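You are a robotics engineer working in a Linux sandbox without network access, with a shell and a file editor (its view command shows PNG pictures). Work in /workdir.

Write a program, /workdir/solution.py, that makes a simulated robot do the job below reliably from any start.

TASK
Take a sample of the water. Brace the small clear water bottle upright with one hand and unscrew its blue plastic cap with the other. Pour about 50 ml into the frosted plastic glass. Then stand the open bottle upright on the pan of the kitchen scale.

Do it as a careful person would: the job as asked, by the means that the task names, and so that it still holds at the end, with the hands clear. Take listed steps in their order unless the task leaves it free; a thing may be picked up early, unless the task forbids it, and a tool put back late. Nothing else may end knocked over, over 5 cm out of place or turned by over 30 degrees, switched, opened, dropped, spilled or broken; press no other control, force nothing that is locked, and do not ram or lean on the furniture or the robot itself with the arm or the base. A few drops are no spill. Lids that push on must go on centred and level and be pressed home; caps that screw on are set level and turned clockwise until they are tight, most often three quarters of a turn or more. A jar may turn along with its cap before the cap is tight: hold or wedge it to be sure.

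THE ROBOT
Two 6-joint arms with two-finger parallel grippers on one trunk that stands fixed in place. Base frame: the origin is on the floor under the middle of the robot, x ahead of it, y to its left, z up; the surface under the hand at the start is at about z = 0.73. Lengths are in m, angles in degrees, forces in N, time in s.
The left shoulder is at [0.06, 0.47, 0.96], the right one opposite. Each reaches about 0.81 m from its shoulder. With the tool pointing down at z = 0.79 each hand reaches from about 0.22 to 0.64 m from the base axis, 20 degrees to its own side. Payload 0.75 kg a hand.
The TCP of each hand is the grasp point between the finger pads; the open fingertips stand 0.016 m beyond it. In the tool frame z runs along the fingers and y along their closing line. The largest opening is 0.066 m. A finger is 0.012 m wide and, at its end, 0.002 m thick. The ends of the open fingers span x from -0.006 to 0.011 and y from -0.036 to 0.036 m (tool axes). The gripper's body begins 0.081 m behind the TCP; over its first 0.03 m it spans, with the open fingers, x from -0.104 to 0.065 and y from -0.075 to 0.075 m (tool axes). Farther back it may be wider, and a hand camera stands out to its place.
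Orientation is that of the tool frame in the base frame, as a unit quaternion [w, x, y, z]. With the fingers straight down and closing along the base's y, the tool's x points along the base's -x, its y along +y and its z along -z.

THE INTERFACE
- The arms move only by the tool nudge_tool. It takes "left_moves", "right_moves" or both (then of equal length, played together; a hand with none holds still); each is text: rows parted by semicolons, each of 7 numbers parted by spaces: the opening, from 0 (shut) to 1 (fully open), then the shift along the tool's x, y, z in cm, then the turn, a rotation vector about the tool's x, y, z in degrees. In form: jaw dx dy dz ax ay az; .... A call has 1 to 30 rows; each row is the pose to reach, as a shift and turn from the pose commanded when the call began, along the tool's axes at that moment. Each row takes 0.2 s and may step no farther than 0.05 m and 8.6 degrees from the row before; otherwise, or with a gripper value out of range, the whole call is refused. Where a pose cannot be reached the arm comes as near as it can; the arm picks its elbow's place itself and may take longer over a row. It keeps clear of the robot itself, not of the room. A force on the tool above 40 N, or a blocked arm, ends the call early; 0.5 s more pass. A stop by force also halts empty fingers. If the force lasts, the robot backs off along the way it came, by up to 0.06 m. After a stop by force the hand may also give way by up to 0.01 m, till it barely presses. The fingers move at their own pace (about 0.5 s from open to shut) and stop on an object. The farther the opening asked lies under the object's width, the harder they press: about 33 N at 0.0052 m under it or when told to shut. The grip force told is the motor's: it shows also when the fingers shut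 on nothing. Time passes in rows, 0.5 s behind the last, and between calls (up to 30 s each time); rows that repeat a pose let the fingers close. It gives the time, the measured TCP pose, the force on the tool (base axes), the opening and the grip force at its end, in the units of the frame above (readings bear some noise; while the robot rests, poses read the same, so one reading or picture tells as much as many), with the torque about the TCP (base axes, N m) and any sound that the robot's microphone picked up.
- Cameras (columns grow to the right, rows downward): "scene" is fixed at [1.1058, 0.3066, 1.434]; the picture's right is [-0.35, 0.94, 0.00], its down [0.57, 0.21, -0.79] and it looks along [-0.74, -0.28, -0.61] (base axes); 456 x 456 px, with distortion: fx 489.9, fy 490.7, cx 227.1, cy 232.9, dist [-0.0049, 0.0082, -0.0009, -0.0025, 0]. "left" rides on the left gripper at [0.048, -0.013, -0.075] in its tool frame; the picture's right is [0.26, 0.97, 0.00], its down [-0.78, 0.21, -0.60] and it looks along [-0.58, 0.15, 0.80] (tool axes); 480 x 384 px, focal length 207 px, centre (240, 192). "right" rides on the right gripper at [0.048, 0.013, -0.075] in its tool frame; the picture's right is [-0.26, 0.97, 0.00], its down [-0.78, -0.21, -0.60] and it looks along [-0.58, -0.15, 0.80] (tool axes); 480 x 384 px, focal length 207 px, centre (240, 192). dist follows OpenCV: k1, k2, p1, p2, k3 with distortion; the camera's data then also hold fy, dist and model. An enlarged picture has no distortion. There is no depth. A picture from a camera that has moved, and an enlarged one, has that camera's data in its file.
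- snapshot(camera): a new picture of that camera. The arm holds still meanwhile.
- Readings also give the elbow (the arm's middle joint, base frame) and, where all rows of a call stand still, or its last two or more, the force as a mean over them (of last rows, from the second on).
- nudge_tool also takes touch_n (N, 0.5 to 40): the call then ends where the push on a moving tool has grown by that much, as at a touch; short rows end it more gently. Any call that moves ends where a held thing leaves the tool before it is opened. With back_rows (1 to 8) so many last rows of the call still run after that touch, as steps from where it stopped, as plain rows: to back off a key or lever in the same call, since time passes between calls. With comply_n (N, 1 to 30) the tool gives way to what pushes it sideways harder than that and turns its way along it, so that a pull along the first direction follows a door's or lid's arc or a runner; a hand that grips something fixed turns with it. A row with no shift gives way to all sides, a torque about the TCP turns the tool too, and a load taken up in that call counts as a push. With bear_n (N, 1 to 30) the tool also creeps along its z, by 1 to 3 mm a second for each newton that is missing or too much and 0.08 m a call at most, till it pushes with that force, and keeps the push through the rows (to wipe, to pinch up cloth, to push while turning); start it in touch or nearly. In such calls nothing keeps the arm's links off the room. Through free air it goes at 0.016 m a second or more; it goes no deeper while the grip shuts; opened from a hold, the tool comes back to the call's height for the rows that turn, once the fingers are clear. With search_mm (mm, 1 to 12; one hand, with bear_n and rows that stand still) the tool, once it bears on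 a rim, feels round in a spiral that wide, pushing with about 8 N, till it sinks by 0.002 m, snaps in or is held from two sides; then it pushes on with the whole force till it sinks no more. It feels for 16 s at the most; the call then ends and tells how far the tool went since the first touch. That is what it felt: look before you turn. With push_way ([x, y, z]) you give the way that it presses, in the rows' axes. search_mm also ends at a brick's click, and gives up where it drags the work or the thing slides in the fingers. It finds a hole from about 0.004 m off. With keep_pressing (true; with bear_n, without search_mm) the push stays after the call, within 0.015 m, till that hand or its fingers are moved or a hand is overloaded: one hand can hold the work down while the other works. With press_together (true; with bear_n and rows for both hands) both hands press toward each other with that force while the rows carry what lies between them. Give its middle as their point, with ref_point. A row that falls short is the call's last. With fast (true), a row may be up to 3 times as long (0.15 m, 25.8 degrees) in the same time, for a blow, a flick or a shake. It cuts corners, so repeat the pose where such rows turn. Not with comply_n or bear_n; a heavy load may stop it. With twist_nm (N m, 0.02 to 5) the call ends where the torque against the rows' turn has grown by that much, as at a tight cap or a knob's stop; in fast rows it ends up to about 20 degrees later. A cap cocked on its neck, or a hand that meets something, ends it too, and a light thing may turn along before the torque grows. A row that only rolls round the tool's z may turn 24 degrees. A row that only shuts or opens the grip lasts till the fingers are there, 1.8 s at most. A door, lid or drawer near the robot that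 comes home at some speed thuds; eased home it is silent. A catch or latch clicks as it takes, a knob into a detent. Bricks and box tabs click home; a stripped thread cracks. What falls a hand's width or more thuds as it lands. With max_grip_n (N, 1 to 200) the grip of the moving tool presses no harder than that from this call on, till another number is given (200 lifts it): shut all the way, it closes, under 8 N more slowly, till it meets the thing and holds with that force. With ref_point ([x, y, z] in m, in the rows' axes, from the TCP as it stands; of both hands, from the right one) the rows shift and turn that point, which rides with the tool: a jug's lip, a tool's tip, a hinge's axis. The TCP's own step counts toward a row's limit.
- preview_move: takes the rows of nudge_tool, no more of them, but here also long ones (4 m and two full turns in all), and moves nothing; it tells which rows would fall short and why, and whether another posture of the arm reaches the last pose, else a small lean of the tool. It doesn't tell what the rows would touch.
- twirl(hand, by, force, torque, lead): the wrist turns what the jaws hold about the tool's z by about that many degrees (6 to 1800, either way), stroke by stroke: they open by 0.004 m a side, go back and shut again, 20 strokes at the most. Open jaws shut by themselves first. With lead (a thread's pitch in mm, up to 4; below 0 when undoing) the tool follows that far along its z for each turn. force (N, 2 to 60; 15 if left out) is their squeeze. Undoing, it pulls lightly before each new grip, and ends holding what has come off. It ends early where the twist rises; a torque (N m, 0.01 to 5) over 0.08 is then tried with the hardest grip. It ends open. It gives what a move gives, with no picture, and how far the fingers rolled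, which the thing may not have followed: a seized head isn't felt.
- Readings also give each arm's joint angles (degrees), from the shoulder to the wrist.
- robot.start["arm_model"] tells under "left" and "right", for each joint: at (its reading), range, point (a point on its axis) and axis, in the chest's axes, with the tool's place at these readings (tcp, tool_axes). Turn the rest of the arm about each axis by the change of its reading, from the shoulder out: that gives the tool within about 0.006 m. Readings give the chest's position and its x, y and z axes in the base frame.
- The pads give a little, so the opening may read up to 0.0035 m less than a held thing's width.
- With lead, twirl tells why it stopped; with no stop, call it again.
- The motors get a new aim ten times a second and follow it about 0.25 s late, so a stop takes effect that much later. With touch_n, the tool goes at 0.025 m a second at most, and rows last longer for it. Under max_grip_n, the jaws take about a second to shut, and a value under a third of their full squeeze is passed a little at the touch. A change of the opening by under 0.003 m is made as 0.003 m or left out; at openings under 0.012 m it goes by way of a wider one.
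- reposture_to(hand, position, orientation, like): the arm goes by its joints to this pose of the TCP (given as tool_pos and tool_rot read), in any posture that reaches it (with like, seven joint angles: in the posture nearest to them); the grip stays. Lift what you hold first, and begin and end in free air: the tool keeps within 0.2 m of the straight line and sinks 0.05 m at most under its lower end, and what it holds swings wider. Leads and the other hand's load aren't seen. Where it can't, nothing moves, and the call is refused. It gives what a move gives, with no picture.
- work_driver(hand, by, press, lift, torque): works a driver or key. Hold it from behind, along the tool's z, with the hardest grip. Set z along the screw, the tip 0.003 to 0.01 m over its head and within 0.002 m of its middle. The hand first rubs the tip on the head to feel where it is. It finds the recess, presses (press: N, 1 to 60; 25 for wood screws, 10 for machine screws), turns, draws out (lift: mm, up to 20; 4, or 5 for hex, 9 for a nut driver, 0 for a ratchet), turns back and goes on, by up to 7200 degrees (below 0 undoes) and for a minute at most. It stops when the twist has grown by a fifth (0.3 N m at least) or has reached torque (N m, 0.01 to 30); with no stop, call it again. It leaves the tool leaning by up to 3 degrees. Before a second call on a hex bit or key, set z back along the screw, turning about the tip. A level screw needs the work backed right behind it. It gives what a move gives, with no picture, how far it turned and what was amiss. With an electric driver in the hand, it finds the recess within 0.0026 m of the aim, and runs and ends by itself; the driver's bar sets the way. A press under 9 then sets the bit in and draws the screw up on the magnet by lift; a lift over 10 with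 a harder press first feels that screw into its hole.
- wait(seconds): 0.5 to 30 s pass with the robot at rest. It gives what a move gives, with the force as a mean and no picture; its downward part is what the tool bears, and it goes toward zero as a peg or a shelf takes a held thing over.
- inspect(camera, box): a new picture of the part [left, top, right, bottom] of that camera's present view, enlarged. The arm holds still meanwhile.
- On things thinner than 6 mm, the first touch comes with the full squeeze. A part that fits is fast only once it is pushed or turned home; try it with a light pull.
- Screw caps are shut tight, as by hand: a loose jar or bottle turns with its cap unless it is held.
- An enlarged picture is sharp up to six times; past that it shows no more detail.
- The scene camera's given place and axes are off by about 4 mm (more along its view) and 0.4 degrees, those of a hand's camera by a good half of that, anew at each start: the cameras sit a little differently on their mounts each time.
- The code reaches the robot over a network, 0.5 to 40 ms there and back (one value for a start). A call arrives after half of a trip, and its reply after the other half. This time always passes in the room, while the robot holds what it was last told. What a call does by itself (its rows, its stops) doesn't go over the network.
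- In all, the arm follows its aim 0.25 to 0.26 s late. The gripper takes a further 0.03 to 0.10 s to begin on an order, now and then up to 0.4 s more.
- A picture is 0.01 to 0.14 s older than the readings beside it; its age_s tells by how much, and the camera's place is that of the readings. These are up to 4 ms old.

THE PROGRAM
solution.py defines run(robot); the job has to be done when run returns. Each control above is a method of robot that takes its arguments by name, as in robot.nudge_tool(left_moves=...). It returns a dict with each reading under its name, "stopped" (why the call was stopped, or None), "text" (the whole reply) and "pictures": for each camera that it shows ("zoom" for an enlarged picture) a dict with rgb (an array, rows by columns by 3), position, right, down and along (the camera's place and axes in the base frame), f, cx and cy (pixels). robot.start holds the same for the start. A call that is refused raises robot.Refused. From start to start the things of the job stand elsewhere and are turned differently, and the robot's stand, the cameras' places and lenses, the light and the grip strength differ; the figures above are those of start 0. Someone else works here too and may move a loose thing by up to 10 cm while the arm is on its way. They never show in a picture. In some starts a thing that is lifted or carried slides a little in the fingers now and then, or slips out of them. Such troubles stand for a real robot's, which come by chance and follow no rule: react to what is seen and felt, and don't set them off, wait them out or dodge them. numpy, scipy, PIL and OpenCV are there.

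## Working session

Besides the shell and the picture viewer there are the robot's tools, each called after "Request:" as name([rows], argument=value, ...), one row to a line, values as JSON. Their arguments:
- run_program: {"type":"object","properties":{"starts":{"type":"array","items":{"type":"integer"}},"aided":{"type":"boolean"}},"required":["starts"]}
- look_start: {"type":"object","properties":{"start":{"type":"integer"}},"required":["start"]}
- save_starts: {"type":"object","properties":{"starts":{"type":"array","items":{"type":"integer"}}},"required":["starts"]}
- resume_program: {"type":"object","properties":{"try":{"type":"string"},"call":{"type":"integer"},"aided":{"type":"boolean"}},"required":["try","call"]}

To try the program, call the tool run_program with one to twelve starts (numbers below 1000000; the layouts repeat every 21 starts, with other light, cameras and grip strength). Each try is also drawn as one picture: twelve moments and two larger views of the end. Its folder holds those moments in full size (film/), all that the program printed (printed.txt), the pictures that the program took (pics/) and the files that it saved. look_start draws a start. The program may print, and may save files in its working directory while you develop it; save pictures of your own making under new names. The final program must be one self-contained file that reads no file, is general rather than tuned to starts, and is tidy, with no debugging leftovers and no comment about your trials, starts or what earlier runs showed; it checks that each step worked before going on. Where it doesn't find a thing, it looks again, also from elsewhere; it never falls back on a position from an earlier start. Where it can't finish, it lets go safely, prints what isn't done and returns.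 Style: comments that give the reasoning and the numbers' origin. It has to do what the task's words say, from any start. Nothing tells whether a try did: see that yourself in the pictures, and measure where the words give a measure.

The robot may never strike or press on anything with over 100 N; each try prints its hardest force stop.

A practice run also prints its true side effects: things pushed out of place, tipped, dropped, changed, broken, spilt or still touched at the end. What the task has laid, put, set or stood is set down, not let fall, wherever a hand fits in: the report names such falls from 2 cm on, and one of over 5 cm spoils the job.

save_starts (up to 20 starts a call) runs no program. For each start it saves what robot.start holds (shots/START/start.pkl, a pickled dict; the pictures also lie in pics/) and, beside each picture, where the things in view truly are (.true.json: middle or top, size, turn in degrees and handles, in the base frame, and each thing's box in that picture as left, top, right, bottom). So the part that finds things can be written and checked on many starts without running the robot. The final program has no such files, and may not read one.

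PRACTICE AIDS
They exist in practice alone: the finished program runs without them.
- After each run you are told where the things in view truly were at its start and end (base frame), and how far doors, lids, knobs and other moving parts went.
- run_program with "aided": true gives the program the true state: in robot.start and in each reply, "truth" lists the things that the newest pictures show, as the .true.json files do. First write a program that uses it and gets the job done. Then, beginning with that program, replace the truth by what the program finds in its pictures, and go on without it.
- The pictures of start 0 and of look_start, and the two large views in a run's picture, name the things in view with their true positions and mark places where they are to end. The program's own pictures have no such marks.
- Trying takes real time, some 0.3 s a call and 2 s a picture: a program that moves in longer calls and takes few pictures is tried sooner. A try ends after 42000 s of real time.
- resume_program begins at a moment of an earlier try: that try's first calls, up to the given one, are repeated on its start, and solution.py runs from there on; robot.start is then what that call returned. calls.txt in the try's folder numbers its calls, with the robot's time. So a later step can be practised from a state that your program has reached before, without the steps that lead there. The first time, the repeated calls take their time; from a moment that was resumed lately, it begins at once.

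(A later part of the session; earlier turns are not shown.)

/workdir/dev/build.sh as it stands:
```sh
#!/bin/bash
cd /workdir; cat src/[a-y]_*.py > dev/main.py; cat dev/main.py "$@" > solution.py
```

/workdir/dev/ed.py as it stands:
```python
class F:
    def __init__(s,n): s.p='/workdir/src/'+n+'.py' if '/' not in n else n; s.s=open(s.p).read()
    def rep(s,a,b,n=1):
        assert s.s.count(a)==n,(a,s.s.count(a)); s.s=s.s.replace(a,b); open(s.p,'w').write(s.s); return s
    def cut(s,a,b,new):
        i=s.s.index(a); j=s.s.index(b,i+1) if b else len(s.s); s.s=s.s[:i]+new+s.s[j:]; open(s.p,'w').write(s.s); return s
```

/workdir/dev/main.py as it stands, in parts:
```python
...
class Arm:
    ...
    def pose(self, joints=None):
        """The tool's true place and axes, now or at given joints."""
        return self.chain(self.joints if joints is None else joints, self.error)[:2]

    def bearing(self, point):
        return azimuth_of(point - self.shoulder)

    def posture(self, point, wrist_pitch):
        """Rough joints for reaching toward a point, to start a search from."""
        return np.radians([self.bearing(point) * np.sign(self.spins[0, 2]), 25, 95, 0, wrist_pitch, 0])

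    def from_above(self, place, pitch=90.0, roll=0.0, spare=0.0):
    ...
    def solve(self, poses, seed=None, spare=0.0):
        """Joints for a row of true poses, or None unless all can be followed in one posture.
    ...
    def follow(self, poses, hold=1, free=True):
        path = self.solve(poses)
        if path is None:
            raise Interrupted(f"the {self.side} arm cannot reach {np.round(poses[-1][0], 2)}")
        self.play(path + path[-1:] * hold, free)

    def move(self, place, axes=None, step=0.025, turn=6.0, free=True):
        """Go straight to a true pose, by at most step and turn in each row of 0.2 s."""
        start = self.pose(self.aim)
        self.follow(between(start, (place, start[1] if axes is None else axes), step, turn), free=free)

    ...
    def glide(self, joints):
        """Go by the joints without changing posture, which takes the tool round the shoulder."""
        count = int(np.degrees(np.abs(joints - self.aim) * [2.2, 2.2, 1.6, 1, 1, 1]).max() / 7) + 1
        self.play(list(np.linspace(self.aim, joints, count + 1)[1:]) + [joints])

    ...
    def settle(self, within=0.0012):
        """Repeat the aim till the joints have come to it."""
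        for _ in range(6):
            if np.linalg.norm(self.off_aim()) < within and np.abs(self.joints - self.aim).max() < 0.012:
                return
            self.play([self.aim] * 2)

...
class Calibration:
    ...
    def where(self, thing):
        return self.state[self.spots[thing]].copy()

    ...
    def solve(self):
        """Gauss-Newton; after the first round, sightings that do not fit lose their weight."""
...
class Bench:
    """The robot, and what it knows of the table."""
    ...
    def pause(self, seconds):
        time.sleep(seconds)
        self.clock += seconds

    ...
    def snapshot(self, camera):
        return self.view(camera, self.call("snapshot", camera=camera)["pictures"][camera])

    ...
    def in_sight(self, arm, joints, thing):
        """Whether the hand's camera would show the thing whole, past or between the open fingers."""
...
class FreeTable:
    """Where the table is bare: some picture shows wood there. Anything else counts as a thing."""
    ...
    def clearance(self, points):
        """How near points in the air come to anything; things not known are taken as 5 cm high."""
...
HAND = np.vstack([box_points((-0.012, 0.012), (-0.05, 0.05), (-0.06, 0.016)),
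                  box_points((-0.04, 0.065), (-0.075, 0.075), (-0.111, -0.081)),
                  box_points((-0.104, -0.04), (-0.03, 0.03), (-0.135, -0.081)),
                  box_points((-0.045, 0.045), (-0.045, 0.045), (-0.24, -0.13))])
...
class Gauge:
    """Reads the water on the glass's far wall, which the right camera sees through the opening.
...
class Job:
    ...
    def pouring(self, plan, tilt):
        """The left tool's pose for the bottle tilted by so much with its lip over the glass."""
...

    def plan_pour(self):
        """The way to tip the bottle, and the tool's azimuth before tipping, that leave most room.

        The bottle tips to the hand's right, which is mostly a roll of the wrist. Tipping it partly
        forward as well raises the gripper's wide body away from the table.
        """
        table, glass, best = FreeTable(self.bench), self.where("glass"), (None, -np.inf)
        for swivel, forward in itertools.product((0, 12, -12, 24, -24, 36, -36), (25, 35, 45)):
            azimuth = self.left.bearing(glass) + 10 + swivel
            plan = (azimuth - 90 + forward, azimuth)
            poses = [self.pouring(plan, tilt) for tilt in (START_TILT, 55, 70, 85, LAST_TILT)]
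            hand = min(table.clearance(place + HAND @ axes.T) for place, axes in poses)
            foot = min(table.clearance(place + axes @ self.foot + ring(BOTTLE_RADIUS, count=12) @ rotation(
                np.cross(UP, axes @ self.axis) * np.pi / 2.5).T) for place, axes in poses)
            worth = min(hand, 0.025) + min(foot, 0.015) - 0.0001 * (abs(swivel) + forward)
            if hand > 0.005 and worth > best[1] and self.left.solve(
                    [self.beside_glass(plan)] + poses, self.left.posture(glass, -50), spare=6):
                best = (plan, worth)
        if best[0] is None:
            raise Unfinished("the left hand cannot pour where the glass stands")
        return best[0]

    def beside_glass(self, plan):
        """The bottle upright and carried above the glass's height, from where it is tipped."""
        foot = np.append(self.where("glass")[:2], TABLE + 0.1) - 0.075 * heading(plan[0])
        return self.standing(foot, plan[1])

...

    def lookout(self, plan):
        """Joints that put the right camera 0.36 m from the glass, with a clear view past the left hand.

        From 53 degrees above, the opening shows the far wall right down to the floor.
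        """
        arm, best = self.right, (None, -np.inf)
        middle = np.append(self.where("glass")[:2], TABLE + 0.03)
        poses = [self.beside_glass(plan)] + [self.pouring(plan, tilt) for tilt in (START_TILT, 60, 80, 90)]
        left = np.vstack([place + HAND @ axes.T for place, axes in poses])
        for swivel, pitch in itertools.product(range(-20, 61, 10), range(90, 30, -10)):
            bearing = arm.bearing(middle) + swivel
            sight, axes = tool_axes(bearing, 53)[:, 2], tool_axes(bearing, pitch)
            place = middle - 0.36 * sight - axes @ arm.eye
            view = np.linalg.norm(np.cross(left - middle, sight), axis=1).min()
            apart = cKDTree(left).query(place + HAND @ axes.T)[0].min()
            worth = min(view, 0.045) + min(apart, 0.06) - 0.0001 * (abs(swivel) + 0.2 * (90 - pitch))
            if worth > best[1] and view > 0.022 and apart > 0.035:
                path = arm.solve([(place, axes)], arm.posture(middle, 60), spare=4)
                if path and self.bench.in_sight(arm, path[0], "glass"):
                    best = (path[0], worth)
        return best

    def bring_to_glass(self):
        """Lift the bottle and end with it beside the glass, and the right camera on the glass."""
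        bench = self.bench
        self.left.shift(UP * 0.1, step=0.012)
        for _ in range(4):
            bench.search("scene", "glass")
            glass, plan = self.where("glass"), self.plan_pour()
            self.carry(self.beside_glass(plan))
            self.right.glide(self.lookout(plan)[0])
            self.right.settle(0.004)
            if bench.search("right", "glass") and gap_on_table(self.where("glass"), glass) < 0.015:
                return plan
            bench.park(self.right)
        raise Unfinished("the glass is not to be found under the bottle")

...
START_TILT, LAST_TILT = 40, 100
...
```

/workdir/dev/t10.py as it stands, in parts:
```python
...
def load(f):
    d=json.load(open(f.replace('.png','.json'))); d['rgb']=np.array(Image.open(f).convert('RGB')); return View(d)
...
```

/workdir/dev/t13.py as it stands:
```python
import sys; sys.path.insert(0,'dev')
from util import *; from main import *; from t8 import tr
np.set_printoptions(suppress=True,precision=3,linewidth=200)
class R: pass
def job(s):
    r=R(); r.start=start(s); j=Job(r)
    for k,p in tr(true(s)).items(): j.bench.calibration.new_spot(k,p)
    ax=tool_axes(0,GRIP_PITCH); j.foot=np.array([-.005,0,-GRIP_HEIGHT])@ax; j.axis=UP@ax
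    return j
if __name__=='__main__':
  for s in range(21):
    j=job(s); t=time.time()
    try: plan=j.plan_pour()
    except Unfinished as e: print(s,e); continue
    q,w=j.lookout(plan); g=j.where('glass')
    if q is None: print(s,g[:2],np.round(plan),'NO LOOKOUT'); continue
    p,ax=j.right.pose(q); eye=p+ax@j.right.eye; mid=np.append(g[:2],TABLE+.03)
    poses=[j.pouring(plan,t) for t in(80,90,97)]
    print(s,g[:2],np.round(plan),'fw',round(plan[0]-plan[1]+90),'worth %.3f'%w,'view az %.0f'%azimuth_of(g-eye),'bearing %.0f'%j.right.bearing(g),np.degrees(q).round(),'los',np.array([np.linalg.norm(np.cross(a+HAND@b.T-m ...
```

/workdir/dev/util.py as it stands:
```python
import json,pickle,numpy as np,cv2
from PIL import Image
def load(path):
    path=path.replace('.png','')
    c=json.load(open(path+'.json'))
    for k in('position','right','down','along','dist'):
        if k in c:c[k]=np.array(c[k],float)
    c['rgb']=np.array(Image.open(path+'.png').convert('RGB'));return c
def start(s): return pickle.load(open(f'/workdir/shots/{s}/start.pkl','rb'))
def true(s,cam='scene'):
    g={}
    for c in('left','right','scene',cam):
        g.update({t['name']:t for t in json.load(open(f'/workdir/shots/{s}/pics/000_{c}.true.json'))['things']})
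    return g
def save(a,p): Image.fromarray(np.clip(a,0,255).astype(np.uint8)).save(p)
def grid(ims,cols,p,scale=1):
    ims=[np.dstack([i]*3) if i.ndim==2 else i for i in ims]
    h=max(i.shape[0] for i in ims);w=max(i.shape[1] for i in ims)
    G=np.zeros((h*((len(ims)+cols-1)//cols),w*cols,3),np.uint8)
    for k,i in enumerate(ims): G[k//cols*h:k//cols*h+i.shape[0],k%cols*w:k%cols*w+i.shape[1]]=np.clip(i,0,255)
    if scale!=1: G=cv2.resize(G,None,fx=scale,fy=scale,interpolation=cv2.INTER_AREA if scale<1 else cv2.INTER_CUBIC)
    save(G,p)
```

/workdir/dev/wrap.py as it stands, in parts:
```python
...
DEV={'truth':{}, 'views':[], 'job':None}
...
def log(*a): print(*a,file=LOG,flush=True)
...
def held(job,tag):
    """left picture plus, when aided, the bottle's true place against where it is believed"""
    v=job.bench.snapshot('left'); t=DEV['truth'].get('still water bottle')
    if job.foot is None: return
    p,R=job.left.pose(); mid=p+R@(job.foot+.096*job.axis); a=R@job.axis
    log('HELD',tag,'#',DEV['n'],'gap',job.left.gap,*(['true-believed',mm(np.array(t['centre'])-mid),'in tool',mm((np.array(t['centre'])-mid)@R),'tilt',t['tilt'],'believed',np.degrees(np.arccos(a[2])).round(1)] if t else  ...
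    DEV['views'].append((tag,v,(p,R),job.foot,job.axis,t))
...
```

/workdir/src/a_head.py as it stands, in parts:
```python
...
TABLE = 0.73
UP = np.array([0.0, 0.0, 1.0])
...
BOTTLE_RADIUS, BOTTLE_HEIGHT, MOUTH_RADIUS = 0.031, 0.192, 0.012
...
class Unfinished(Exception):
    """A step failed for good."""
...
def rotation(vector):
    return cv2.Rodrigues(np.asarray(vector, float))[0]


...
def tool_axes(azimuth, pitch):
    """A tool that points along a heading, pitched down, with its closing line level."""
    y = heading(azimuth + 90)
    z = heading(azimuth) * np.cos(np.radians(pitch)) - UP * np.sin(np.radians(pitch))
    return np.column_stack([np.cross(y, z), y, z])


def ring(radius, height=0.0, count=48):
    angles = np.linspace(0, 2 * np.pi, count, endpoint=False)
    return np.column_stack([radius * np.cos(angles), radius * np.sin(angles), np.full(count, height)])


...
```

```bash
cd /workdir; cat > /tmp/e.py <<'E'
import sys; sys.path.insert(0,'dev')
from ed import F
f=F('g_job')
f.cut("    def lookout(self","    def bring_to_glass",'''    def lookout(self, plan):
        """Joints that give the right camera a clear view of the glass past the left hand; or None.

        From 53 degrees above, the opening shows the far wall right down to the floor. For a far
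        glass the hand has to point forward, and then rolls to turn its camera down.
        """
        arm, choices = self.right, []
        middle = np.append(self.where("glass")[:2], TABLE + 0.03)
        poses = [self.beside_glass(plan)] + [self.pouring(plan, tilt) for tilt in (START_TILT, 60, 80, 90)]
        left = cKDTree(np.vstack([place + HAND @ axes.T for place, axes in poses]))
        for swivel, pitch, roll in itertools.product(range(-20, 61, 10), range(90, 10, -10), (0, -90, 90, -160, 160)):
            sight = tool_axes(arm.bearing(middle) + swivel, 53)[:, 2]
            eye = middle - 0.36 * sight
            axes = tool_axes(arm.bearing(eye), pitch) @ rotation(UP * np.radians(roll))
            place = eye - axes @ arm.eye
            view = np.linalg.norm(np.cross(left.data - middle, sight), axis=1).min()
            if view > 0.025 and sight @ axes @ arm.eye_axes[:, 2] > np.cos(np.radians(33)):
                apart = left.query(place + HAND @ axes.T)[0].min()
                toll = 0.0001 * abs(swivel) + 0.00002 * (90 - pitch + abs(roll))
                choices += [(min(view, 0.045) + min(apart, 0.06) - toll, place, axes, roll)] * int(apart > 0.035)
        for _, place, axes, roll in sorted(choices, key=lambda choice: -choice[0]):
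            path = arm.solve([(place, axes)], arm.posture(place, 60, roll), spare=4)
            if path and self.bench.in_sight(arm, path[0], "glass"):
                return path[0]
        return None

''')
f.cut("    def plan_pour(self","    def beside_glass",'''    def plan_pour(self):
        """The way to tip the bottle and the tool's azimuth before tipping, and a lookout for that.

        The bottle tips to the hand's right, which is mostly a roll of the wrist. Tipping it partly
        forward as well raises the gripper's wide body away from the table.
        """
        table, glass, choices = FreeTable(self.bench), self.where("glass"), []
        for swivel, forward in itertools.product((0, 12, -12, 24, -24, 36, -36), (15, 25, 35, 45)):
            azimuth = self.left.bearing(glass) + 10 + swivel
            plan = (azimuth - 90 + forward, azimuth)
            poses = [self.pouring(plan, tilt) for tilt in (START_TILT, 55, 70, 85, LAST_TILT)]
            hand = min(table.clearance(place + HAND @ axes.T) for place, axes in poses)
            foot = min(table.clearance(place + axes @ self.foot + ring(BOTTLE_RADIUS, count=12) @ rotation(
                np.cross(UP, axes @ self.axis) * np.pi / 2.5).T) for place, axes in poses)
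            if hand > 0.005:
                choices.append((min(hand, 0.025) + min(foot, 0.015) - 0.0001 * (abs(swivel) + forward), plan, poses))
        for _, plan, poses in sorted(choices, key=lambda choice: -choice[0]):
            if self.left.solve([self.beside_glass(plan)] + poses, self.left.posture(glass, -50), spare=6):
                lookout = self.lookout(plan)
                if lookout is not None:
                    return plan, lookout
        raise Unfinished("the hands cannot pour and watch where the glass stands")

''')
f.rep('glass, plan = self.where("glass"), self.plan_pour()','glass, (plan, lookout) = self.where("glass"), self.plan_pour()')
f.rep("self.right.glide(self.lookout(plan)[0])","self.right.glide(lookout)")
f=F('c_arm')
f.rep('''    def posture(self, point, wrist_pitch):''','''    def posture(self, point, wrist_pitch, roll=0.0):''')
f.rep('''25, 95, 0, wrist_pitch, 0])''','''25, 95, 0, wrist_pitch,
                           roll * np.sign(self.spins[5] @ self.tool[:, 2])])''')
f=F('dev/t13.py')
f.rep("try: plan=j.plan_pour()","try: plan,q=j.plan_pour()")
f.rep("q,w=j.lookout(plan); g=","w=0; g=")
f.rep("poses=[j.pouring(plan,t) for t in(80,90,97)]","poses=[j.pouring(plan,t) for t in(80,90,97)]; T=FreeTable(j.bench); ps=[j.pouring(plan,t) for t in(40,55,70,85,100)]; w=min(T.clearance(a+HAND@b.T) for a,b in ps)")
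E
python /tmp/e.py; dev/build.sh dev/wrap.py dev/pour0.py; python dev/t13.py
```

```text
0 [0.501 0.269] [-72. -27.] fw 45 worth 0.020 view az 79 bearing 59 [  56.   44.   49.   -3.   47. -156.] los [0.06  0.051 0.045] 0.3s
1 [0.492 0.242] [-119.  -54.] fw 25 worth 0.011 view az 49 bearing 59 [57. 43. 45.  3. 62. 84.] los [0.063 0.066 0.061] 0.5s
2 [0.393 0.204] [-74. -29.] fw 45 worth 0.021 view az 74 bearing 64 [ 65.  38.  49.  -1.  83. -85.] los [0.057 0.048 0.042] 0.2s
3 [0.376 0.169] [-135.  -70.] fw 25 worth 0.013 view az 64 bearing 64 [62. 43. 41. -0. 96. -1.] los [0.063 0.077 0.086] 0.2s
4 [0.452 0.172] [-60. -15.] fw 45 worth 0.021 view az 89 bearing 59 [ 53.  43.  41.  -2.  76. -85.] los [0.058 0.049 0.043] 0.2s
5 [0.394 0.16 ] [-78. -33.] fw 45 worth 0.021 view az 72 bearing 62 [ 63.  28.  66.  -1.  76. -85.] los [0.06  0.05  0.044] 0.2s
6 [0.387 0.165] [-78. -33.] fw 45 worth 0.021 view az 63 bearing 63 [62. 43. 40.  0. 97. -1.] los [0.05  0.042 0.035] 0.2s
7 [0.357 0.   ] [-103.  -48.] fw 35 worth 0.017 view az 58 bearing 58 [56.  7. 98. -0. 75. -2.] los [0.066 0.06  0.053] 0.2s
8 [0.464 0.132] [-75. -30.] fw 45 worth 0.021 view az 76 bearing 56 [ 54.  29.  66.  -2.  65. -84.] los [0.061 0.052 0.045] 0.2s
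9 [0.348 0.144] [-96. -51.] fw 45 worth 0.021 view az 65 bearing 65 [64. 32. 60.  0. 88. -1.] los [0.068 0.06  0.053] 0.2s
10 [0.353 0.18 ] [-92. -47.] fw 45 worth 0.021 view az 66 bearing 66 [65. 42. 42.  0. 96. -1.] los [0.066 0.057 0.051] 0.2s
11 [0.441 0.177] [-61. -16.] fw 45 worth 0.021 view az 90 bearing 60 [ 54.  42.  43.  -2.  75. -85.] los [0.06  0.051 0.044] 0.2s
12 [0.362 0.029] [-91. -46.] fw 45 worth 0.021 view az 59 bearing 59 [57. 12. 91. -0. 77. -2.] los [0.059 0.05  0.044] 0.2s
13 [0.419 0.054] [-72. -27.] fw 45 worth 0.021 view az 76 bearing 56 [ 53.  12.  92.  -3.  56. -82.] los [0.057 0.049 0.042] 0.2s
14 [0.36  0.031] [-91. -46.] fw 45 worth 0.021 view az 59 bearing 59 [57. 13. 90. -0. 77. -2.] los [0.059 0.05  0.044] 0.2s
15 [0.326 0.076] [-103.  -58.] fw 45 worth 0.021 view az 64 bearing 64 [62. 17. 84. -0. 79. -2.] los [0.07  0.065 0.057] 0.2s
16 [0.365 0.202] [-88. -43.] fw 45 worth 0.021 view az 66 bearing 66 [64. 44. 37.  0. 89. -1.] los [0.063 0.054 0.048] 0.2s
17 [0.455 0.156] [-73. -28.] fw 45 worth 0.021 view az 78 bearing 58 [ 55.  33.  59.  -2.  68. -84.] los [0.061 0.052 0.045] 0.2s
18 [0.395 0.131] [-80. -35.] fw 45 worth 0.021 view az 61 bearing 61 [59. 35. 56. -0. 90. -2.] los [0.05  0.043 0.036] 0.2s
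19 [ 0.452 -0.067] [-109.  -44.] fw 25 worth 0.016 view az 46 bearing 46 [44.  9. 96.  0. 75. -2.] los [0.059 0.054 0.049] 0.2s
20 [0.462 0.113] [-77. -32.] fw 45 worth 0.021 view az 75 bearing 55 [ 53.  26.  71.  -2.  63. -84.] los [0.062 0.052 0.046] 0.1s
```

```bash
cd /workdir; cat > dev/pour0.py <<'E'
SEQ=[]
_cu=Bench.close_up
def close_up(self,camera,point,half):
    v=_cu(self,camera,point,half); DEV['zoom']=v; return v
Bench.close_up=close_up
def pour(self,plan):
    b=self.bench; L=self.left
    L.move(*self.pouring(plan,START_TILT),step=.012,turn=5); L.settle(.003); held(self,'40')
    g=Gauge(b); tilt=START_TILT; steps=[]
    def now_tilt(): return np.degrees(np.arccos((L.pose()[1]@self.axis)[2]))
    def read(tag):
        r=g.read(); v=DEV['zoom']; SEQ.append((tag,g.time+v.age,now_tilt(),v.__dict__,v.age)); log(tag,round(g.time,2),round(now_tilt(),1),round(r[0],1),r[1]); return r
    def go(t):
        t0=b.now; L.follow([self.pouring(plan,t)],hold=0); steps.append((t0,b.now,now_tilt()))
    try:
        while tilt<LAST_TILT:
            tilt+=2; go(tilt); V,run=read('ramp')
            if run or V>8: break
            g.dry.append(g.blueness)
        tilt+=2; go(tilt); t0=b.now; hist=[]; more=0
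        while b.now-t0<8:
            V,run=read('hold'); hist.append(V)
            if np.median(hist[-3:])>43: break
            if b.now-t0>2 and not more and np.median(hist[-3:])<30: tilt+=1.5; go(tilt); more=1
            else: b.pause(.1)
    finally:
        t0=b.now; log('back at',b.now)
        L.follow([self.pouring(plan,tilt-d) for d in(7,14)],hold=0); steps.append((t0,b.now,now_tilt()))
    for k in range(8): read('still'); b.pause(.4)
    held(self,'back')
    L.follow([self.pouring(plan,t) for t in np.linspace(tilt-14,START_TILT,8)])
    read('end'); SEQ.append(('scene',b.now,0,b.close_up('scene',g.rim-UP*.03,.055).__dict__,0))
    pickle.dump((self.where('glass'),(plan,steps),SEQ),open('pour.pkl','wb'))
Job.pour=pour
E
dev/build.sh dev/wrap.py dev/pour0.py
```

```text
(no output)
```

Request:
run_program(starts=[8,0,1,7], aided=true)

```text
start 8: the program ran to its end; ended at 194 s after 194 calls; force stops 0; side effects: none; picture: runs/017_start8/film.png
truly, at the start (base frame, m): still water bottle middle [0.37, -0.118, 0.826], turned -98.0 degrees; frosted plastic glass middle [0.464, 0.132, 0.763], turned 48.0 degrees; kitchen scale pan top [0.61, 0.118, 0.748], turned 0.0 degrees; bottle cap middle [0.37, -0.118, 0.918], turned -98.0 degrees; plastic spoon middle [0.267, -0.446, 0.785], turned -149.0 degrees; large plastic mug middle [0.251, -0.439, 0.773], turned 120.0 degrees
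truly, at the end (base frame, m): still water bottle middle [0.61, 0.116, 0.844], turned -58.0 degrees; frosted plastic glass middle [0.464, 0.132, 0.763], turned 48.0 degrees; kitchen scale pan top [0.61, 0.118, 0.748], turned 0.0 degrees; plastic spoon middle [0.267, -0.446, 0.785], turned -149.0 degrees; large plastic mug middle [0.251, -0.439, 0.773], turned 120.0 degrees; kitchen scale middle [0.61, 0.1, 0.739], turned 0.0 degrees; wooden cube middle [0.555, 0.345, 0.75], turned -78.0 degrees; steel nail middle [0.308, -0.663, 0.835], turned -97.0 degrees; bottle cap middle [0.409, -0.315, 0.738], turned 37.0 degrees; kitchen scale tare button middle [0.665, 0.014, 0.749], slid to -0.0 (shut 0.0, open 0.002); wooden cube middle [0.485, 0.46, 0.75], turned -49.0 degrees; tape measure middle [0.501, -0.678, 0.747], turned -143.0 degrees; funnel middle [0.85, 0.15, 0.792], turned -70.0 degrees; tape lock slider middle [0.469, -0.697, 0.747], slid to 0.0 (shut 0.0, open 0.007); polystyrene foam block middle [0.3, -0.752, 0.776], turned -97.0 degrees
truly, parts that move: tape lock slider slides from 0 (shut) to 7 (open) mm: 0 at the start, 0 to 0 on the way, 0 at the end; kitchen scale tare button slides from 0 (shut) to 2 (open) mm: -0 at the start, -0 to -0 on the way, -0 at the end; measuring tape hook slides from 0 (shut) to 45 (open) mm: -0 at the start, -0 to -0 on the way, -0 at the end

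start 0: the program ran to its end; ended at 258 s after 226 calls; force stops 0; side effects: none; picture: runs/017_start0/film.png
truly, at the start (base frame, m): still water bottle middle [0.479, -0.165, 0.826], turned -103.0 degrees; frosted plastic glass middle [0.501, 0.269, 0.763], turned -34.0 degrees; kitchen scale pan top [0.66, 0.118, 0.748], turned 0.0 degrees; bottle cap middle [0.479, -0.165, 0.918], turned -103.0 degrees; plastic spoon middle [0.317, -0.446, 0.785], turned -149.0 degrees; large plastic mug middle [0.301, -0.44, 0.773], turned 120.0 degrees; kitchen scale middle [0.66, 0.1, 0.739], turned 0.0 degrees; wooden cube middle [0.605, 0.345, 0.75], turned -78.0 degrees
truly, at the end (base frame, m): still water bottle middle [0.656, 0.115, 0.844], turned -71.0 degrees; frosted plastic glass middle [0.501, 0.269, 0.763], turned -34.0 degrees; kitchen scale pan top [0.66, 0.118, 0.748], turned 0.0 degrees; plastic spoon middle [0.317, -0.446, 0.785], turned -149.0 degrees; large plastic mug middle [0.301, -0.44, 0.773], turned 120.0 degrees; kitchen scale middle [0.66, 0.1, 0.739], turned 0.0 degrees; wooden cube middle [0.605, 0.345, 0.75], turned -78.0 degrees; steel nail middle [0.357, -0.664, 0.835], turned -97.0 degrees; wooden cube middle [0.73, 0.262, 0.75], turned -82.0 degrees; kitchen scale tare button middle [0.715, 0.014, 0.749], slid to -0.0 (shut 0.0, open 0.002); wooden cube middle [0.635, 0.405, 0.75], turned -63.0 degrees; steel nail middle [0.353, -0.708, 0.835], turned -97.0 degrees; bottle cap middle [0.531, -0.317, 0.738], turned 39.0 degrees; wooden cube middle [0.535, 0.46, 0.75], turned -49.0 degrees; funnel middle [0.9, 0.15, 0.792], turned -70.0 degrees; polystyrene foam block middle [0.349, -0.752, 0.776], turned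 -97.0 degrees
truly, parts that move: tape lock slider slides from 0 (shut) to 7 (open) mm: 0 at the start, 0 to 0 on the way, 0 at the end; kitchen scale tare button slides from 0 (shut) to 2 (open) mm: -0 at the start, -0 to -0 on the way, -0 at the end; measuring tape hook slides from 0 (shut) to 45 (open) mm: -0 at the start, -0 to -0 on the way, -0 at the end

start 1: the program ran to its end; ended at 186 s after 142 calls; force stops 0; side effects: bottle blue is still touched; picture: runs/017_start1/film.png
truly, at the start (base frame, m): still water bottle middle [0.576, -0.134, 0.826], turned -165.0 degrees; frosted plastic glass middle [0.492, 0.242, 0.763], turned -125.0 degrees; kitchen scale pan top [0.66, 0.118, 0.748], turned 0.0 degrees; steel nail middle [0.353, -0.707, 0.835], turned -97.0 degrees; steel nail middle [0.345, -0.753, 0.835], turned -97.0 degrees; steel nail middle [0.358, -0.663, 0.835], turned -97.0 degrees; steel nail middle [0.341, -0.8, 0.835], turned -97.0 degrees; steel nail middle [0.335, -0.847, 0.835], turned -97.0 degrees; polystyrene foam block middle [0.35, -0.752, 0.776], turned -97.0 degrees; measuring tape hook middle [0.511, -0.669, 0.747], slid to -0.0 (shut 0.0, open 0.045); tape lock slider middle [0.519, -0.697, 0.747], slid to 0.0 (shut 0.0, open 0.007); tape measure middle [0.551, -0.678, 0.747], turned -143.0 degrees; plastic spoon middle [0.317, -0.446, 0.785], turned -149.0 degrees; large plastic mug middle [0.301, -0.439, 0.773], turned 120.0 degrees; wrist strap middle [0.593, -0.75, 0.736]; yellow tape marker middle [0.559, -0.872, 0.73], turned -101.0 degrees
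truly, at the end (base frame, m): still water bottle middle [0.448, -0.126, 0.826], turned -155.0 degrees; frosted plastic glass middle [0.492, 0.242, 0.763], turned -125.0 degrees; kitchen scale pan top [0.66, 0.118, 0.748], turned 0.0 degrees; plastic spoon middle [0.317, -0.446, 0.785], turned -149.0 degrees; bottle cap middle [0.531, -0.311, 0.738], turned -15.0 degrees; large plastic mug middle [0.301, -0.439, 0.773], turned 120.0 degrees; steel nail middle [0.358, -0.663, 0.835], turned -97.0 degrees; kitchen scale tare button middle [0.715, 0.014, 0.749], slid to -0.0 (shut 0.0, open 0.002); kitchen scale middle [0.66, 0.1, 0.739], turned 0.0 degrees; steel nail middle [0.353, -0.707, 0.835], turned -97.0 degrees; steel nail middle [0.345, -0.753, 0.835], turned -97.0 degrees; polystyrene foam block middle [0.35, -0.752, 0.776], turned -97.0 degrees; tape lock slider middle [0.519, -0.697, 0.747], slid to 0.0 (shut 0.0, open 0.007); tape measure middle [0.551, -0.678, 0.747], turned -143.0 degrees
truly, parts that move: measuring tape hook slides from 0 (shut) to 45 (open) mm: -0 at the start, -0 to -0 on the way, -0 at the end; tape lock slider slides from 0 (shut) to 7 (open) mm: 0 at the start, 0 to 0 on the way, 0 at the end; kitchen scale tare button slides from 0 (shut) to 2 (open) mm: -0 at the start, -0 to -0 on the way, -0 at the end
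solution.py:1381: RuntimeWarning: invalid value encountered in arccos
  log('HELD',tag,'#',DEV['n'],'gap',job.left.gap,*(['true-believed',mm(np.array(t['centre'])-mid),'in tool',mm((np.array(t['centre'])-mid)@R),'tilt',t['tilt'],'believed',np.degrees(np.arccos(a[2])).round(1)] if t else []))
not done: the left arm stopped: stopped in row 10 (left hand): the held thing left the tool; the commanded pose is now the measured one

start 7: the program ran to its end; ended at 71 s after 59 calls; force stops 0; side effects: none; picture: runs/017_start7/film.png
truly, at the start (base frame, m): still water bottle middle [0.453, -0.029, 0.826], turned -159.0 degrees; frosted plastic glass middle [0.357, 0.0, 0.763], turned 53.0 degrees; kitchen scale pan top [0.61, 0.068, 0.748], turned 0.0 degrees; bottle cap middle [0.453, -0.029, 0.918], turned -159.0 degrees; wooden cube middle [0.555, 0.295, 0.75], turned -78.0 degrees; plastic spoon middle [0.267, -0.496, 0.785], turned -149.0 degrees; kitchen scale middle [0.61, 0.05, 0.739], turned 0.0 degrees; wooden cube middle [0.485, 0.41, 0.75], turned -49.0 degrees; wooden cube middle [0.585, 0.355, 0.75], turned -63.0 degrees; large plastic mug middle [0.251, -0.49, 0.773], turned 120.0 degrees
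truly, at the end (base frame, m): still water bottle middle [0.453, -0.029, 0.826], turned -159.0 degrees; frosted plastic glass middle [0.357, 0.0, 0.763], turned 53.0 degrees; kitchen scale pan top [0.61, 0.068, 0.748], turned 0.0 degrees; steel nail middle [0.307, -0.714, 0.835], turned -97.0 degrees; steel nail middle [0.295, -0.803, 0.835], turned -97.0 degrees; steel nail middle [0.29, -0.85, 0.835], turned -97.0 degrees; steel nail middle [0.285, -0.897, 0.835], turned -97.0 degrees; polystyrene foam block middle [0.299, -0.802, 0.776], turned -97.0 degrees; wooden cube middle [0.35, 0.55, 0.75], turned -90.0 degrees; wooden cube middle [0.485, 0.41, 0.75], turned -49.0 degrees; large plastic mug middle [0.251, -0.49, 0.773], turned 120.0 degrees; sponge middle [0.55, 0.53, 0.746]; wooden cube middle [0.555, 0.295, 0.75], turned -78.0 degrees; wooden cube middle [0.585, 0.355, 0.75], turned -63.0 degrees; measuring tape hook middle [0.46, -0.719, 0.747], slid to -0.0 (shut 0.0, open 0.045); tape lock slider middle [0.468, -0.748, 0.747], slid to 0.0 (shut 0.0, open 0.007)
truly, parts that move: measuring tape hook slides from 0 (shut) to 45 (open) mm: -0 at the start, -0 to -0 on the way, -0 at the end; kitchen scale tare button slides from 0 (shut) to 2 (open) mm: -0 at the start, -0 to -0 on the way, -0 at the end; tape lock slider slides from 0 (shut) to 7 (open) mm: 0 at the start, 0 to 0 on the way, 0 at the end
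not done: there is no free spot where both hands reach the bottle
```

```bash
cd /workdir; tail -14 runs/017_start1/log.txt | cut -c1-220; grep -E "HELD" runs/017_start1/log.txt; for s in 8 0; do echo; grep -E "^(ramp (...\.[0-9]* [78])|hold|still|back|end|HELD)" runs/017_start$s/log.txt | cut -c1-130| tr '\n' '|'; done; echo; tail -5 runs/017_start7/log.txt | cut -c1-200
```

```text
#134 t=164.6   r.move at [ 447. -122.  998.] off [-0.2 -0.4  1.9] dq [-0.1 -0.2 -0.   0.2  0.1 -0.2] sag [ 0.1 -1.3 -0.5 -0.2  0.1  0.1] gap 0.0295 F [-19.1, -18.8, -8.5] q [  43.   34.   52.   -1.   92. -160.]
#134 t=164.6 << unscrew None bottle [0.447, -0.123, 0.826] -154.0 0 @ 164.6
HELD unscrew # 135 gap 0.0515 true-believed [-2.8  1.5  0.3] in tool [-0.  -1.5 -2.8] tilt 0 believed 0.2
#135 t=164.6 >> lay_cap_down
#136 t=170.2   r.glide at [ 532. -310.  996.] off [1.9 0.4 0. ] dq [ 0.1  0.4 -0.6 -0.4  0.1  0.1] sag [-0.  -1.6 -0.1  0.1  0.   0.1] gap 0.0295 F [24.5, 9.2, 4.9] q [20. 28. 62. -2. 88.  0.]
#137 t=172.9   r.move at [ 530. -310.  771.] off [-0.  -0.2  2.6] dq [-0.1 -0.5  0.5  0.2 -0.3  0.3] sag [ 0.  -1.2 -0.4 -0.1  0.3 -0.1] gap 0.0295 F [1.6, 0.6, 5.9] q [20. 42. 83. -1. 53.  0.]
#137 t=172.9   r.settle at [ 530. -310.  771.] off [-0.  -0.2  2.6] dq [-0.1 -0.5  0.5  0.2 -0.3  0.3] sag [ 0.  -1.2 -0.4 -0.1  0.3 -0.1] gap 0.0295 F [1.6, 0.6, 5.9] q [20. 42. 83. -1. 53.  0.]
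#138 t=174.7   r.move at [ 528. -311.  750.] off [-1.6 -0.8  3.5] dq [-0.1 -0.6  0.4  0.1  0.4 -0.1] sag [ 0.  -1.2 -0.4 -0.1  0.3 -0.1] gap 0.0295 F [-8.0, -3.6, 11.5] q [20. 45. 83. -2. 51. -0.]
#139 t=176.4   r.release at [ 527. -308.  747.] off [-3.3  2.   0.1] dq [ 0.2 -0.2  0.4  0.3  0.2  0.1] sag [ 0.  -1.2 -0.4 -0.1  0.3 -0.1] gap 0.0658 F [-11.2, -1.6, 9.9] q [20. 45. 83. -1. 51.  0.]
#140 t=179.6   r.move at [ 529. -312. 1026.] off [-0.6 -2.3 -4.1] dq [-0.1 -0.1  0.9 -0.3 -0.4 -0.5] sag [ 0.1 -1.2 -1.1  0.1  0.6  0.3] gap 0.066 F [-19.8, -7.8, -9.7] q [19. 28. 56. -2. 94. -0.]
#141 t=182.9   r.glide at [ 356. -415. 1058.] off [1.1 2.9 7.5] dq [ 0.4 -0.3 -1.2  0.2  0.6  0.6] sag [-0.2 -0.9 -0.2 -0.   0.1 -0.2] gap 0.066 F [13.5, 3.7, 7.4] q [ 11. -12. 104.  -2.  86.   1.]
#141 t=182.9 << lay_cap_down None bottle [0.447, -0.123, 0.826] -154.0 0 @ 182.9
#141 t=182.9 >> bring_to_glass
   TEXT 142 ['stopped in row 10 (left hand): the held thing left the tool; the commanded pose is now the measured one']
HELD brace # 112 gap 0.052 true-believed [-2.1  1.3  0. ] in tool [ 0.2 -1.  -2.2] tilt 0 believed nan
HELD unscrew # 135 gap 0.0515 true-believed [-2.8  1.5  0.3] in tool [-0.  -1.5 -2.8] tilt 0 believed 0.2

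HELD brace # 68 gap 0.0513 true-believed [-2.3 -6.2  0. ] in tool [-0.5 -4.1  5.2] tilt 0 believed 0.0|HELD unscrew # 87 gap 0.0516 true-believed [-2.5 -6.9  0. ] in tool [-0.5 -4.5  5.7] tilt 0 believed 0.3|HELD carry # 97 gap 0.0513 true-believed [-2.9 -4.6  0.3] in tool [-0.2 -5.4 -0.2] tilt 1 believed 0.8|HELD 40 # 106 gap 0.0513 true-believed [-2.8 -4.4 -0.4] in tool [-1.9 -4.8 -0.9] tilt 40 believed 40.0|ramp 155.39 72.0 0.0 False|ramp 156.2 74.0 0.0 False|ramp 156.9 75.9 0.0 False|ramp 157.58 78.2 0.0 False|ramp 158.38 79.8 0.0 False|ramp 159.08 82.2 0.0 True|hold 159.78 84.2 12.5 True|hold 159.94 84.2 21.2 True|hold 160.09 84.2 32.2 True|hold 160.21 84.2 25.4 True|hold 160.36 84.2 22.9 True|hold 160.5 84.2 25.4 True|hold 160.65 84.2 31.4 True|hold 160.77 84.2 30.5 True|hold 160.92 84.2 33.1 True|hold 161.07 84.2 33.9 True|hold 161.23 84.2 35.6 True|hold 161.37 84.2 35.6 True|hold 161.49 84.2 38.1 True|hold 161.65 84.2 39.8 True|hold 161.78 84.2 40.7 True|hold 161.91 84.2 40.7 True|hold 162.06 84.2 43.4 True|hold 162.21 84.2 44.3 True|back at 162.25259798000008|still 162.8 70.5 47.0 False|still 163.22 70.5 52.4 False|still 163.68 70.5 52.4 False|still 164.14 70.5 52.4 False|still 164.57 70.5 52.4 False|still 165.02 70.5 52.4 False|still 165.43 70.5 52.4 False|still 165.87 70.5 52.4 False|HELD back # 178 gap 0.0513 true-believed [-3.1 -3.8 -0.5] in tool [-2.4 -3.8 -2. ] tilt 70 believed 70.5|end 168.6 40.1 52.4 False|HELD carry # 187 gap 0.0513 true-believed [-2.6 -3.8 -0.3] in tool [ 0.2 -4.6 -0.1] tilt 1 believed 0.8|HELD carry # 190 gap 0.0513 true-believed [-2.4 -3.9 -0.3] in tool [ 0.3 -4.6  0.1] tilt 1 believed 0.2|
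HELD brace # 95 gap 0.0513 true-believed [-0.7 -1.   0. ] in tool [-0.  -1.1  0.5] tilt 0 believed 0.0|HELD unscrew # 117 gap 0.0507 true-believed [-1.3 -1.3  0.3] in tool [-0.3 -1.8  0.3] tilt 0 believed 0.1|HELD carry # 128 gap 0.0507 true-believed [ 1.7 -2.5  0.8] in tool [-1.  -2.   2.2] tilt 2 believed 1.4|HELD 40 # 139 gap 0.0507 true-believed [ 2.4 -1.3  0. ] in tool [-1.7 -0.3  2.1] tilt 40 believed 39.6|ramp 211.41 70.0 0.0 False|ramp 212.1 72.0 0.0 False|ramp 212.9 73.9 0.0 False|ramp 213.59 76.1 0.0 False|ramp 214.29 78.0 0.0 False|ramp 215.09 80.0 0.0 False|ramp 215.79 82.3 0.0 False|ramp 216.6 84.0 0.0 False|ramp 217.29 86.1 0.0 True|hold 218.08 87.7 19.5 True|hold 218.24 87.7 22.0 True|hold 218.39 87.7 28.0 True|hold 218.54 87.7 33.1 True|hold 218.68 87.7 33.9 True|hold 218.83 87.7 33.9 True|hold 218.94 87.7 36.4 True|hold 219.09 87.7 37.3 True|hold 219.24 87.7 41.6 True|hold 219.39 87.7 42.5 True|hold 219.53 87.7 44.3 True|hold 219.68 87.7 46.1 True|back at 219.70740210300005|still 220.7 74.1 56.0 False|still 221.16 74.1 56.0 False|still 221.6 74.1 56.0 False|still 222.04 74.1 56.0 False|still 222.48 74.1 56.0 False|still 222.92 74.1 56.0 False|still 223.37 74.1 56.0 False|still 223.81 74.1 56.0 False|HELD back # 209 gap 0.0507 true-believed [0.7 0.1 0.7] in tool [-0.5  0.8 -0. ] tilt 74 believed 74.1|end 226.5 40.0 56.0 False|HELD carry # 218 gap 0.0507 true-believed [ 0.8 -3.1  1.3] in tool [-1.5 -2.3  2.1] tilt 1 believed 1.0|HELD carry # 221 gap 0.0507 true-believed [ 0.7 -3.9  0.9] in tool [-1.2 -3.   2.5] tilt 1 believed 0.6|
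#56 t=62.2 sight scene glass True  miss 0.7 err [-2.  -5.3 -0.2]
#57 t=62.3 sight right glass True  miss 1.0 err [-1.6 -4.8 -0.2]
#59 t=71.1   r.glide at [ 188. -741. 1053.] off [1.6 0.6 2.9] dq [ 0.2 -0.4 -0.1  0.2 -0.1  0. ] sag [-0.1 -0.8 -0.3 -0.1  0.   0. ] gap 0.0661 F [7.3, -13.0, 4.2] q [-65. -12. 103.   3.  87.   0.]
#59 t=71.1 << survey None bottle [0.453, -0.029, 0.826] -159.0 0 @ 71.1
#59 t=71.1 >> work_spot
```

View /workdir/runs/017_start1/film.png

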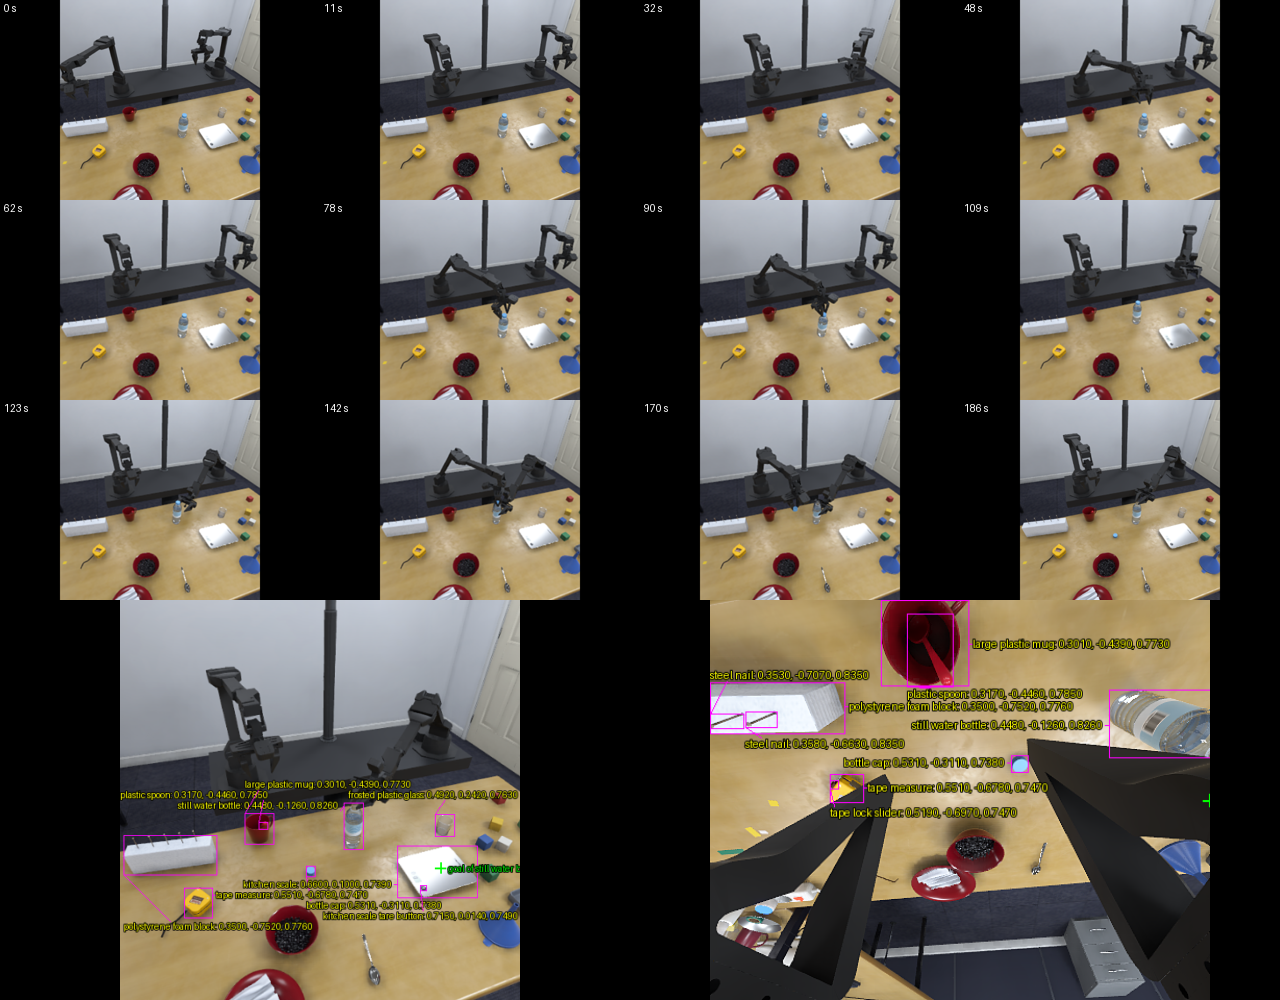

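```bash
cd /workdir; tail -4 runs/017_start1/calls.txt | cut -c1-900; cat runs/017_start1/printed.txt | tail; ls runs/017_start1 runs/017_start1/film; cat runs/017_start1/lag.txt | tail -5 | cut -c1-400; python - <<'E'
import pickle,numpy as np
p=pickle.load(open('runs/017_start1/plays.pkl','rb'))[-1]; print(p[0],np.degrees(p[1]).round(1),np.degrees(p[2][-1]).round(1),np.degrees(p[5]).round(1),p[7])
E
```

```text
139 176.4 s nudge_tool
140 179.6 s nudge_tool
141 182.9 s nudge_tool
142 186.0 s nudge_tool
solution.py:1381: RuntimeWarning: invalid value encountered in arccos
  log('HELD',tag,'#',DEV['n'],'gap',job.left.gap,*(['true-believed',mm(np.array(t['centre'])-mid),'in tool',mm((np.array(t['centre'])-mid)@R),'tilt',t['tilt'],'believed',np.degrees(np.arccos(a[2])).round(1)] if t else []))
not done: the left arm stopped: stopped in row 10 (left hand): the held thing left the tool; the commanded pose is now the measured one
runs/017_start1:
calls.txt
film
film.png
log.txt
pics
plays.pkl
printed.txt
solution.py
views.pkl

runs/017_start1/film:
00_0s.png
01_11s.png
02_32s.png
03_48s.png
04_62s.png
05_78s.png
06_90s.png
07_109s.png
08_123s.png
09_142s.png
10_170s.png
11_186s.png
left [ 54.8  60.9  71.    3.8 -36.5   0.3] [ 54.8  47.8  75.8   3.6 -27.2   0.1] [ 54.9  48.1  76.3   3.6 -27.3   0.4] 0.0238cat: runs/017_start1/lag.txt: No such file or directory
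```

```bash
cd /workdir; cat > solution.py <<'E'
import numpy as np
from scipy.spatial.transform import Rotation
def run(robot):
    s=robot.start; w,x,y,z=s['left_tool_rot']; R=Rotation.from_quat([x,y,z,w]).as_matrix(); up=np.array([0,0,1.])@R
    def show(r):
        p=robot.snapshot(camera='left'); t=[t for t in p['truth'] if t['name']=='still water bottle']
        print(r['time_s'],r['left_tool_pos'],r['left_finger_gap'],r['left_finger_force'],r['left_contact_force'],r['stopped'],[(a['centre'],a['tilt']) for a in t])
    show(s)
    for k in range(7):
        show(robot.nudge_tool(left_moves='0 %.3f %.3f %.3f 0 0 0'%tuple(up*1.2)))
E
```

```text
(no output)
```

Request:
resume_program(try="017_start1", call=141, aided=true)

```text
start 1: the program ran to its end; ended at 188 s after 15 calls; force stops 0; side effects: bottle blue is still touched; picture: runs/018_start1/film.png
truly, at the start (base frame, m): still water bottle middle [0.576, -0.134, 0.826], turned -165.0 degrees; frosted plastic glass middle [0.492, 0.242, 0.763], turned -125.0 degrees; kitchen scale pan top [0.66, 0.118, 0.748], turned 0.0 degrees; steel nail middle [0.353, -0.707, 0.835], turned -97.0 degrees; steel nail middle [0.345, -0.753, 0.835], turned -97.0 degrees; steel nail middle [0.358, -0.663, 0.835], turned -97.0 degrees; steel nail middle [0.341, -0.8, 0.835], turned -97.0 degrees; steel nail middle [0.335, -0.847, 0.835], turned -97.0 degrees; polystyrene foam block middle [0.35, -0.752, 0.776], turned -97.0 degrees; measuring tape hook middle [0.511, -0.669, 0.747], slid to -0.0 (shut 0.0, open 0.045); tape lock slider middle [0.519, -0.697, 0.747], slid to 0.0 (shut 0.0, open 0.007); tape measure middle [0.551, -0.678, 0.747], turned -143.0 degrees; plastic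 spoon middle [0.317, -0.446, 0.785], turned -149.0 degrees; large plastic mug middle [0.301, -0.439, 0.773], turned 120.0 degrees; wrist strap middle [0.593, -0.75, 0.736]; yellow tape marker middle [0.559, -0.872, 0.73], turned -101.0 degrees
truly, at the end (base frame, m): still water bottle middle [0.447, -0.121, 0.845], turned -156.0 degrees; frosted plastic glass middle [0.492, 0.242, 0.763], turned -125.0 degrees; kitchen scale pan top [0.66, 0.118, 0.748], turned 0.0 degrees; bottle cap middle [0.531, -0.311, 0.738], turned -15.0 degrees; plastic spoon middle [0.317, -0.446, 0.785], turned -149.0 degrees; large plastic mug middle [0.301, -0.439, 0.773], turned 120.0 degrees; steel nail middle [0.358, -0.663, 0.835], turned -97.0 degrees; kitchen scale tare button middle [0.715, 0.014, 0.749], slid to -0.0 (shut 0.0, open 0.002); kitchen scale middle [0.66, 0.1, 0.739], turned 0.0 degrees; steel nail middle [0.353, -0.707, 0.835], turned -97.0 degrees; steel nail middle [0.345, -0.753, 0.835], turned -97.0 degrees; polystyrene foam block middle [0.35, -0.752, 0.776], turned -97.0 degrees; plastic bowl middle [0.744, -0.424, 0.761], turned -90.0 degrees; tape lock slider middle [0.519, -0.697, 0.747], slid to 0.0 (shut 0.0, open 0.007); tape measure middle [0.551, -0.678, 0.747], turned -143.0 degrees
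truly, parts that move: measuring tape hook slides from 0 (shut) to 45 (open) mm: -0 at the start, -0 to -0 on the way, -0 at the end; tape lock slider slides from 0 (shut) to 7 (open) mm: 0 at the start, 0 to 0 on the way, 0 at the end; kitchen scale tare button slides from 0 (shut) to 2 (open) mm: -0 at the start, -0 to -0 on the way, -0 at the end
182.9 [0.4781, -0.108, 0.8344] 0.0512 17.6 [-0.2, 1.0, 3.0] None [([0.447, -0.123, 0.826], 0)]
183.7 [0.477, -0.1069, 0.8343] 0.0512 18.0 [11.7, -14.7, -9.1] None [([0.447, -0.122, 0.826], 0)]
184.4 [0.4755, -0.1052, 0.8345] 0.0512 17.6 [11.5, -15.7, -12.3] None [([0.445, -0.12, 0.826], 1)]
185.2 [0.4747, -0.1044, 0.8349] 0.0512 17.8 [13.2, -17.1, -16.4] None [([0.445, -0.119, 0.827], 2)]
185.9 [0.4751, -0.1047, 0.8472] 0.0512 18.5 [12.3, -18.1, -15.7] None [([0.445, -0.119, 0.839], 2)]
186.9 [0.4756, -0.1058, 0.8659] 0.0525 13.1 [12.8, -16.0, -13.3] None [([0.447, -0.121, 0.827], 4)]
187.6 [0.4754, -0.1048, 0.8708] 0.0512 18.5 [13.6, -16.0, -15.0] None [([0.447, -0.12, 0.832], 4)]
188.4 [0.4756, -0.1057, 0.8836] 0.0512 18.3 [12.9, -16.6, -14.9] None [([0.447, -0.121, 0.845], 4)]
```

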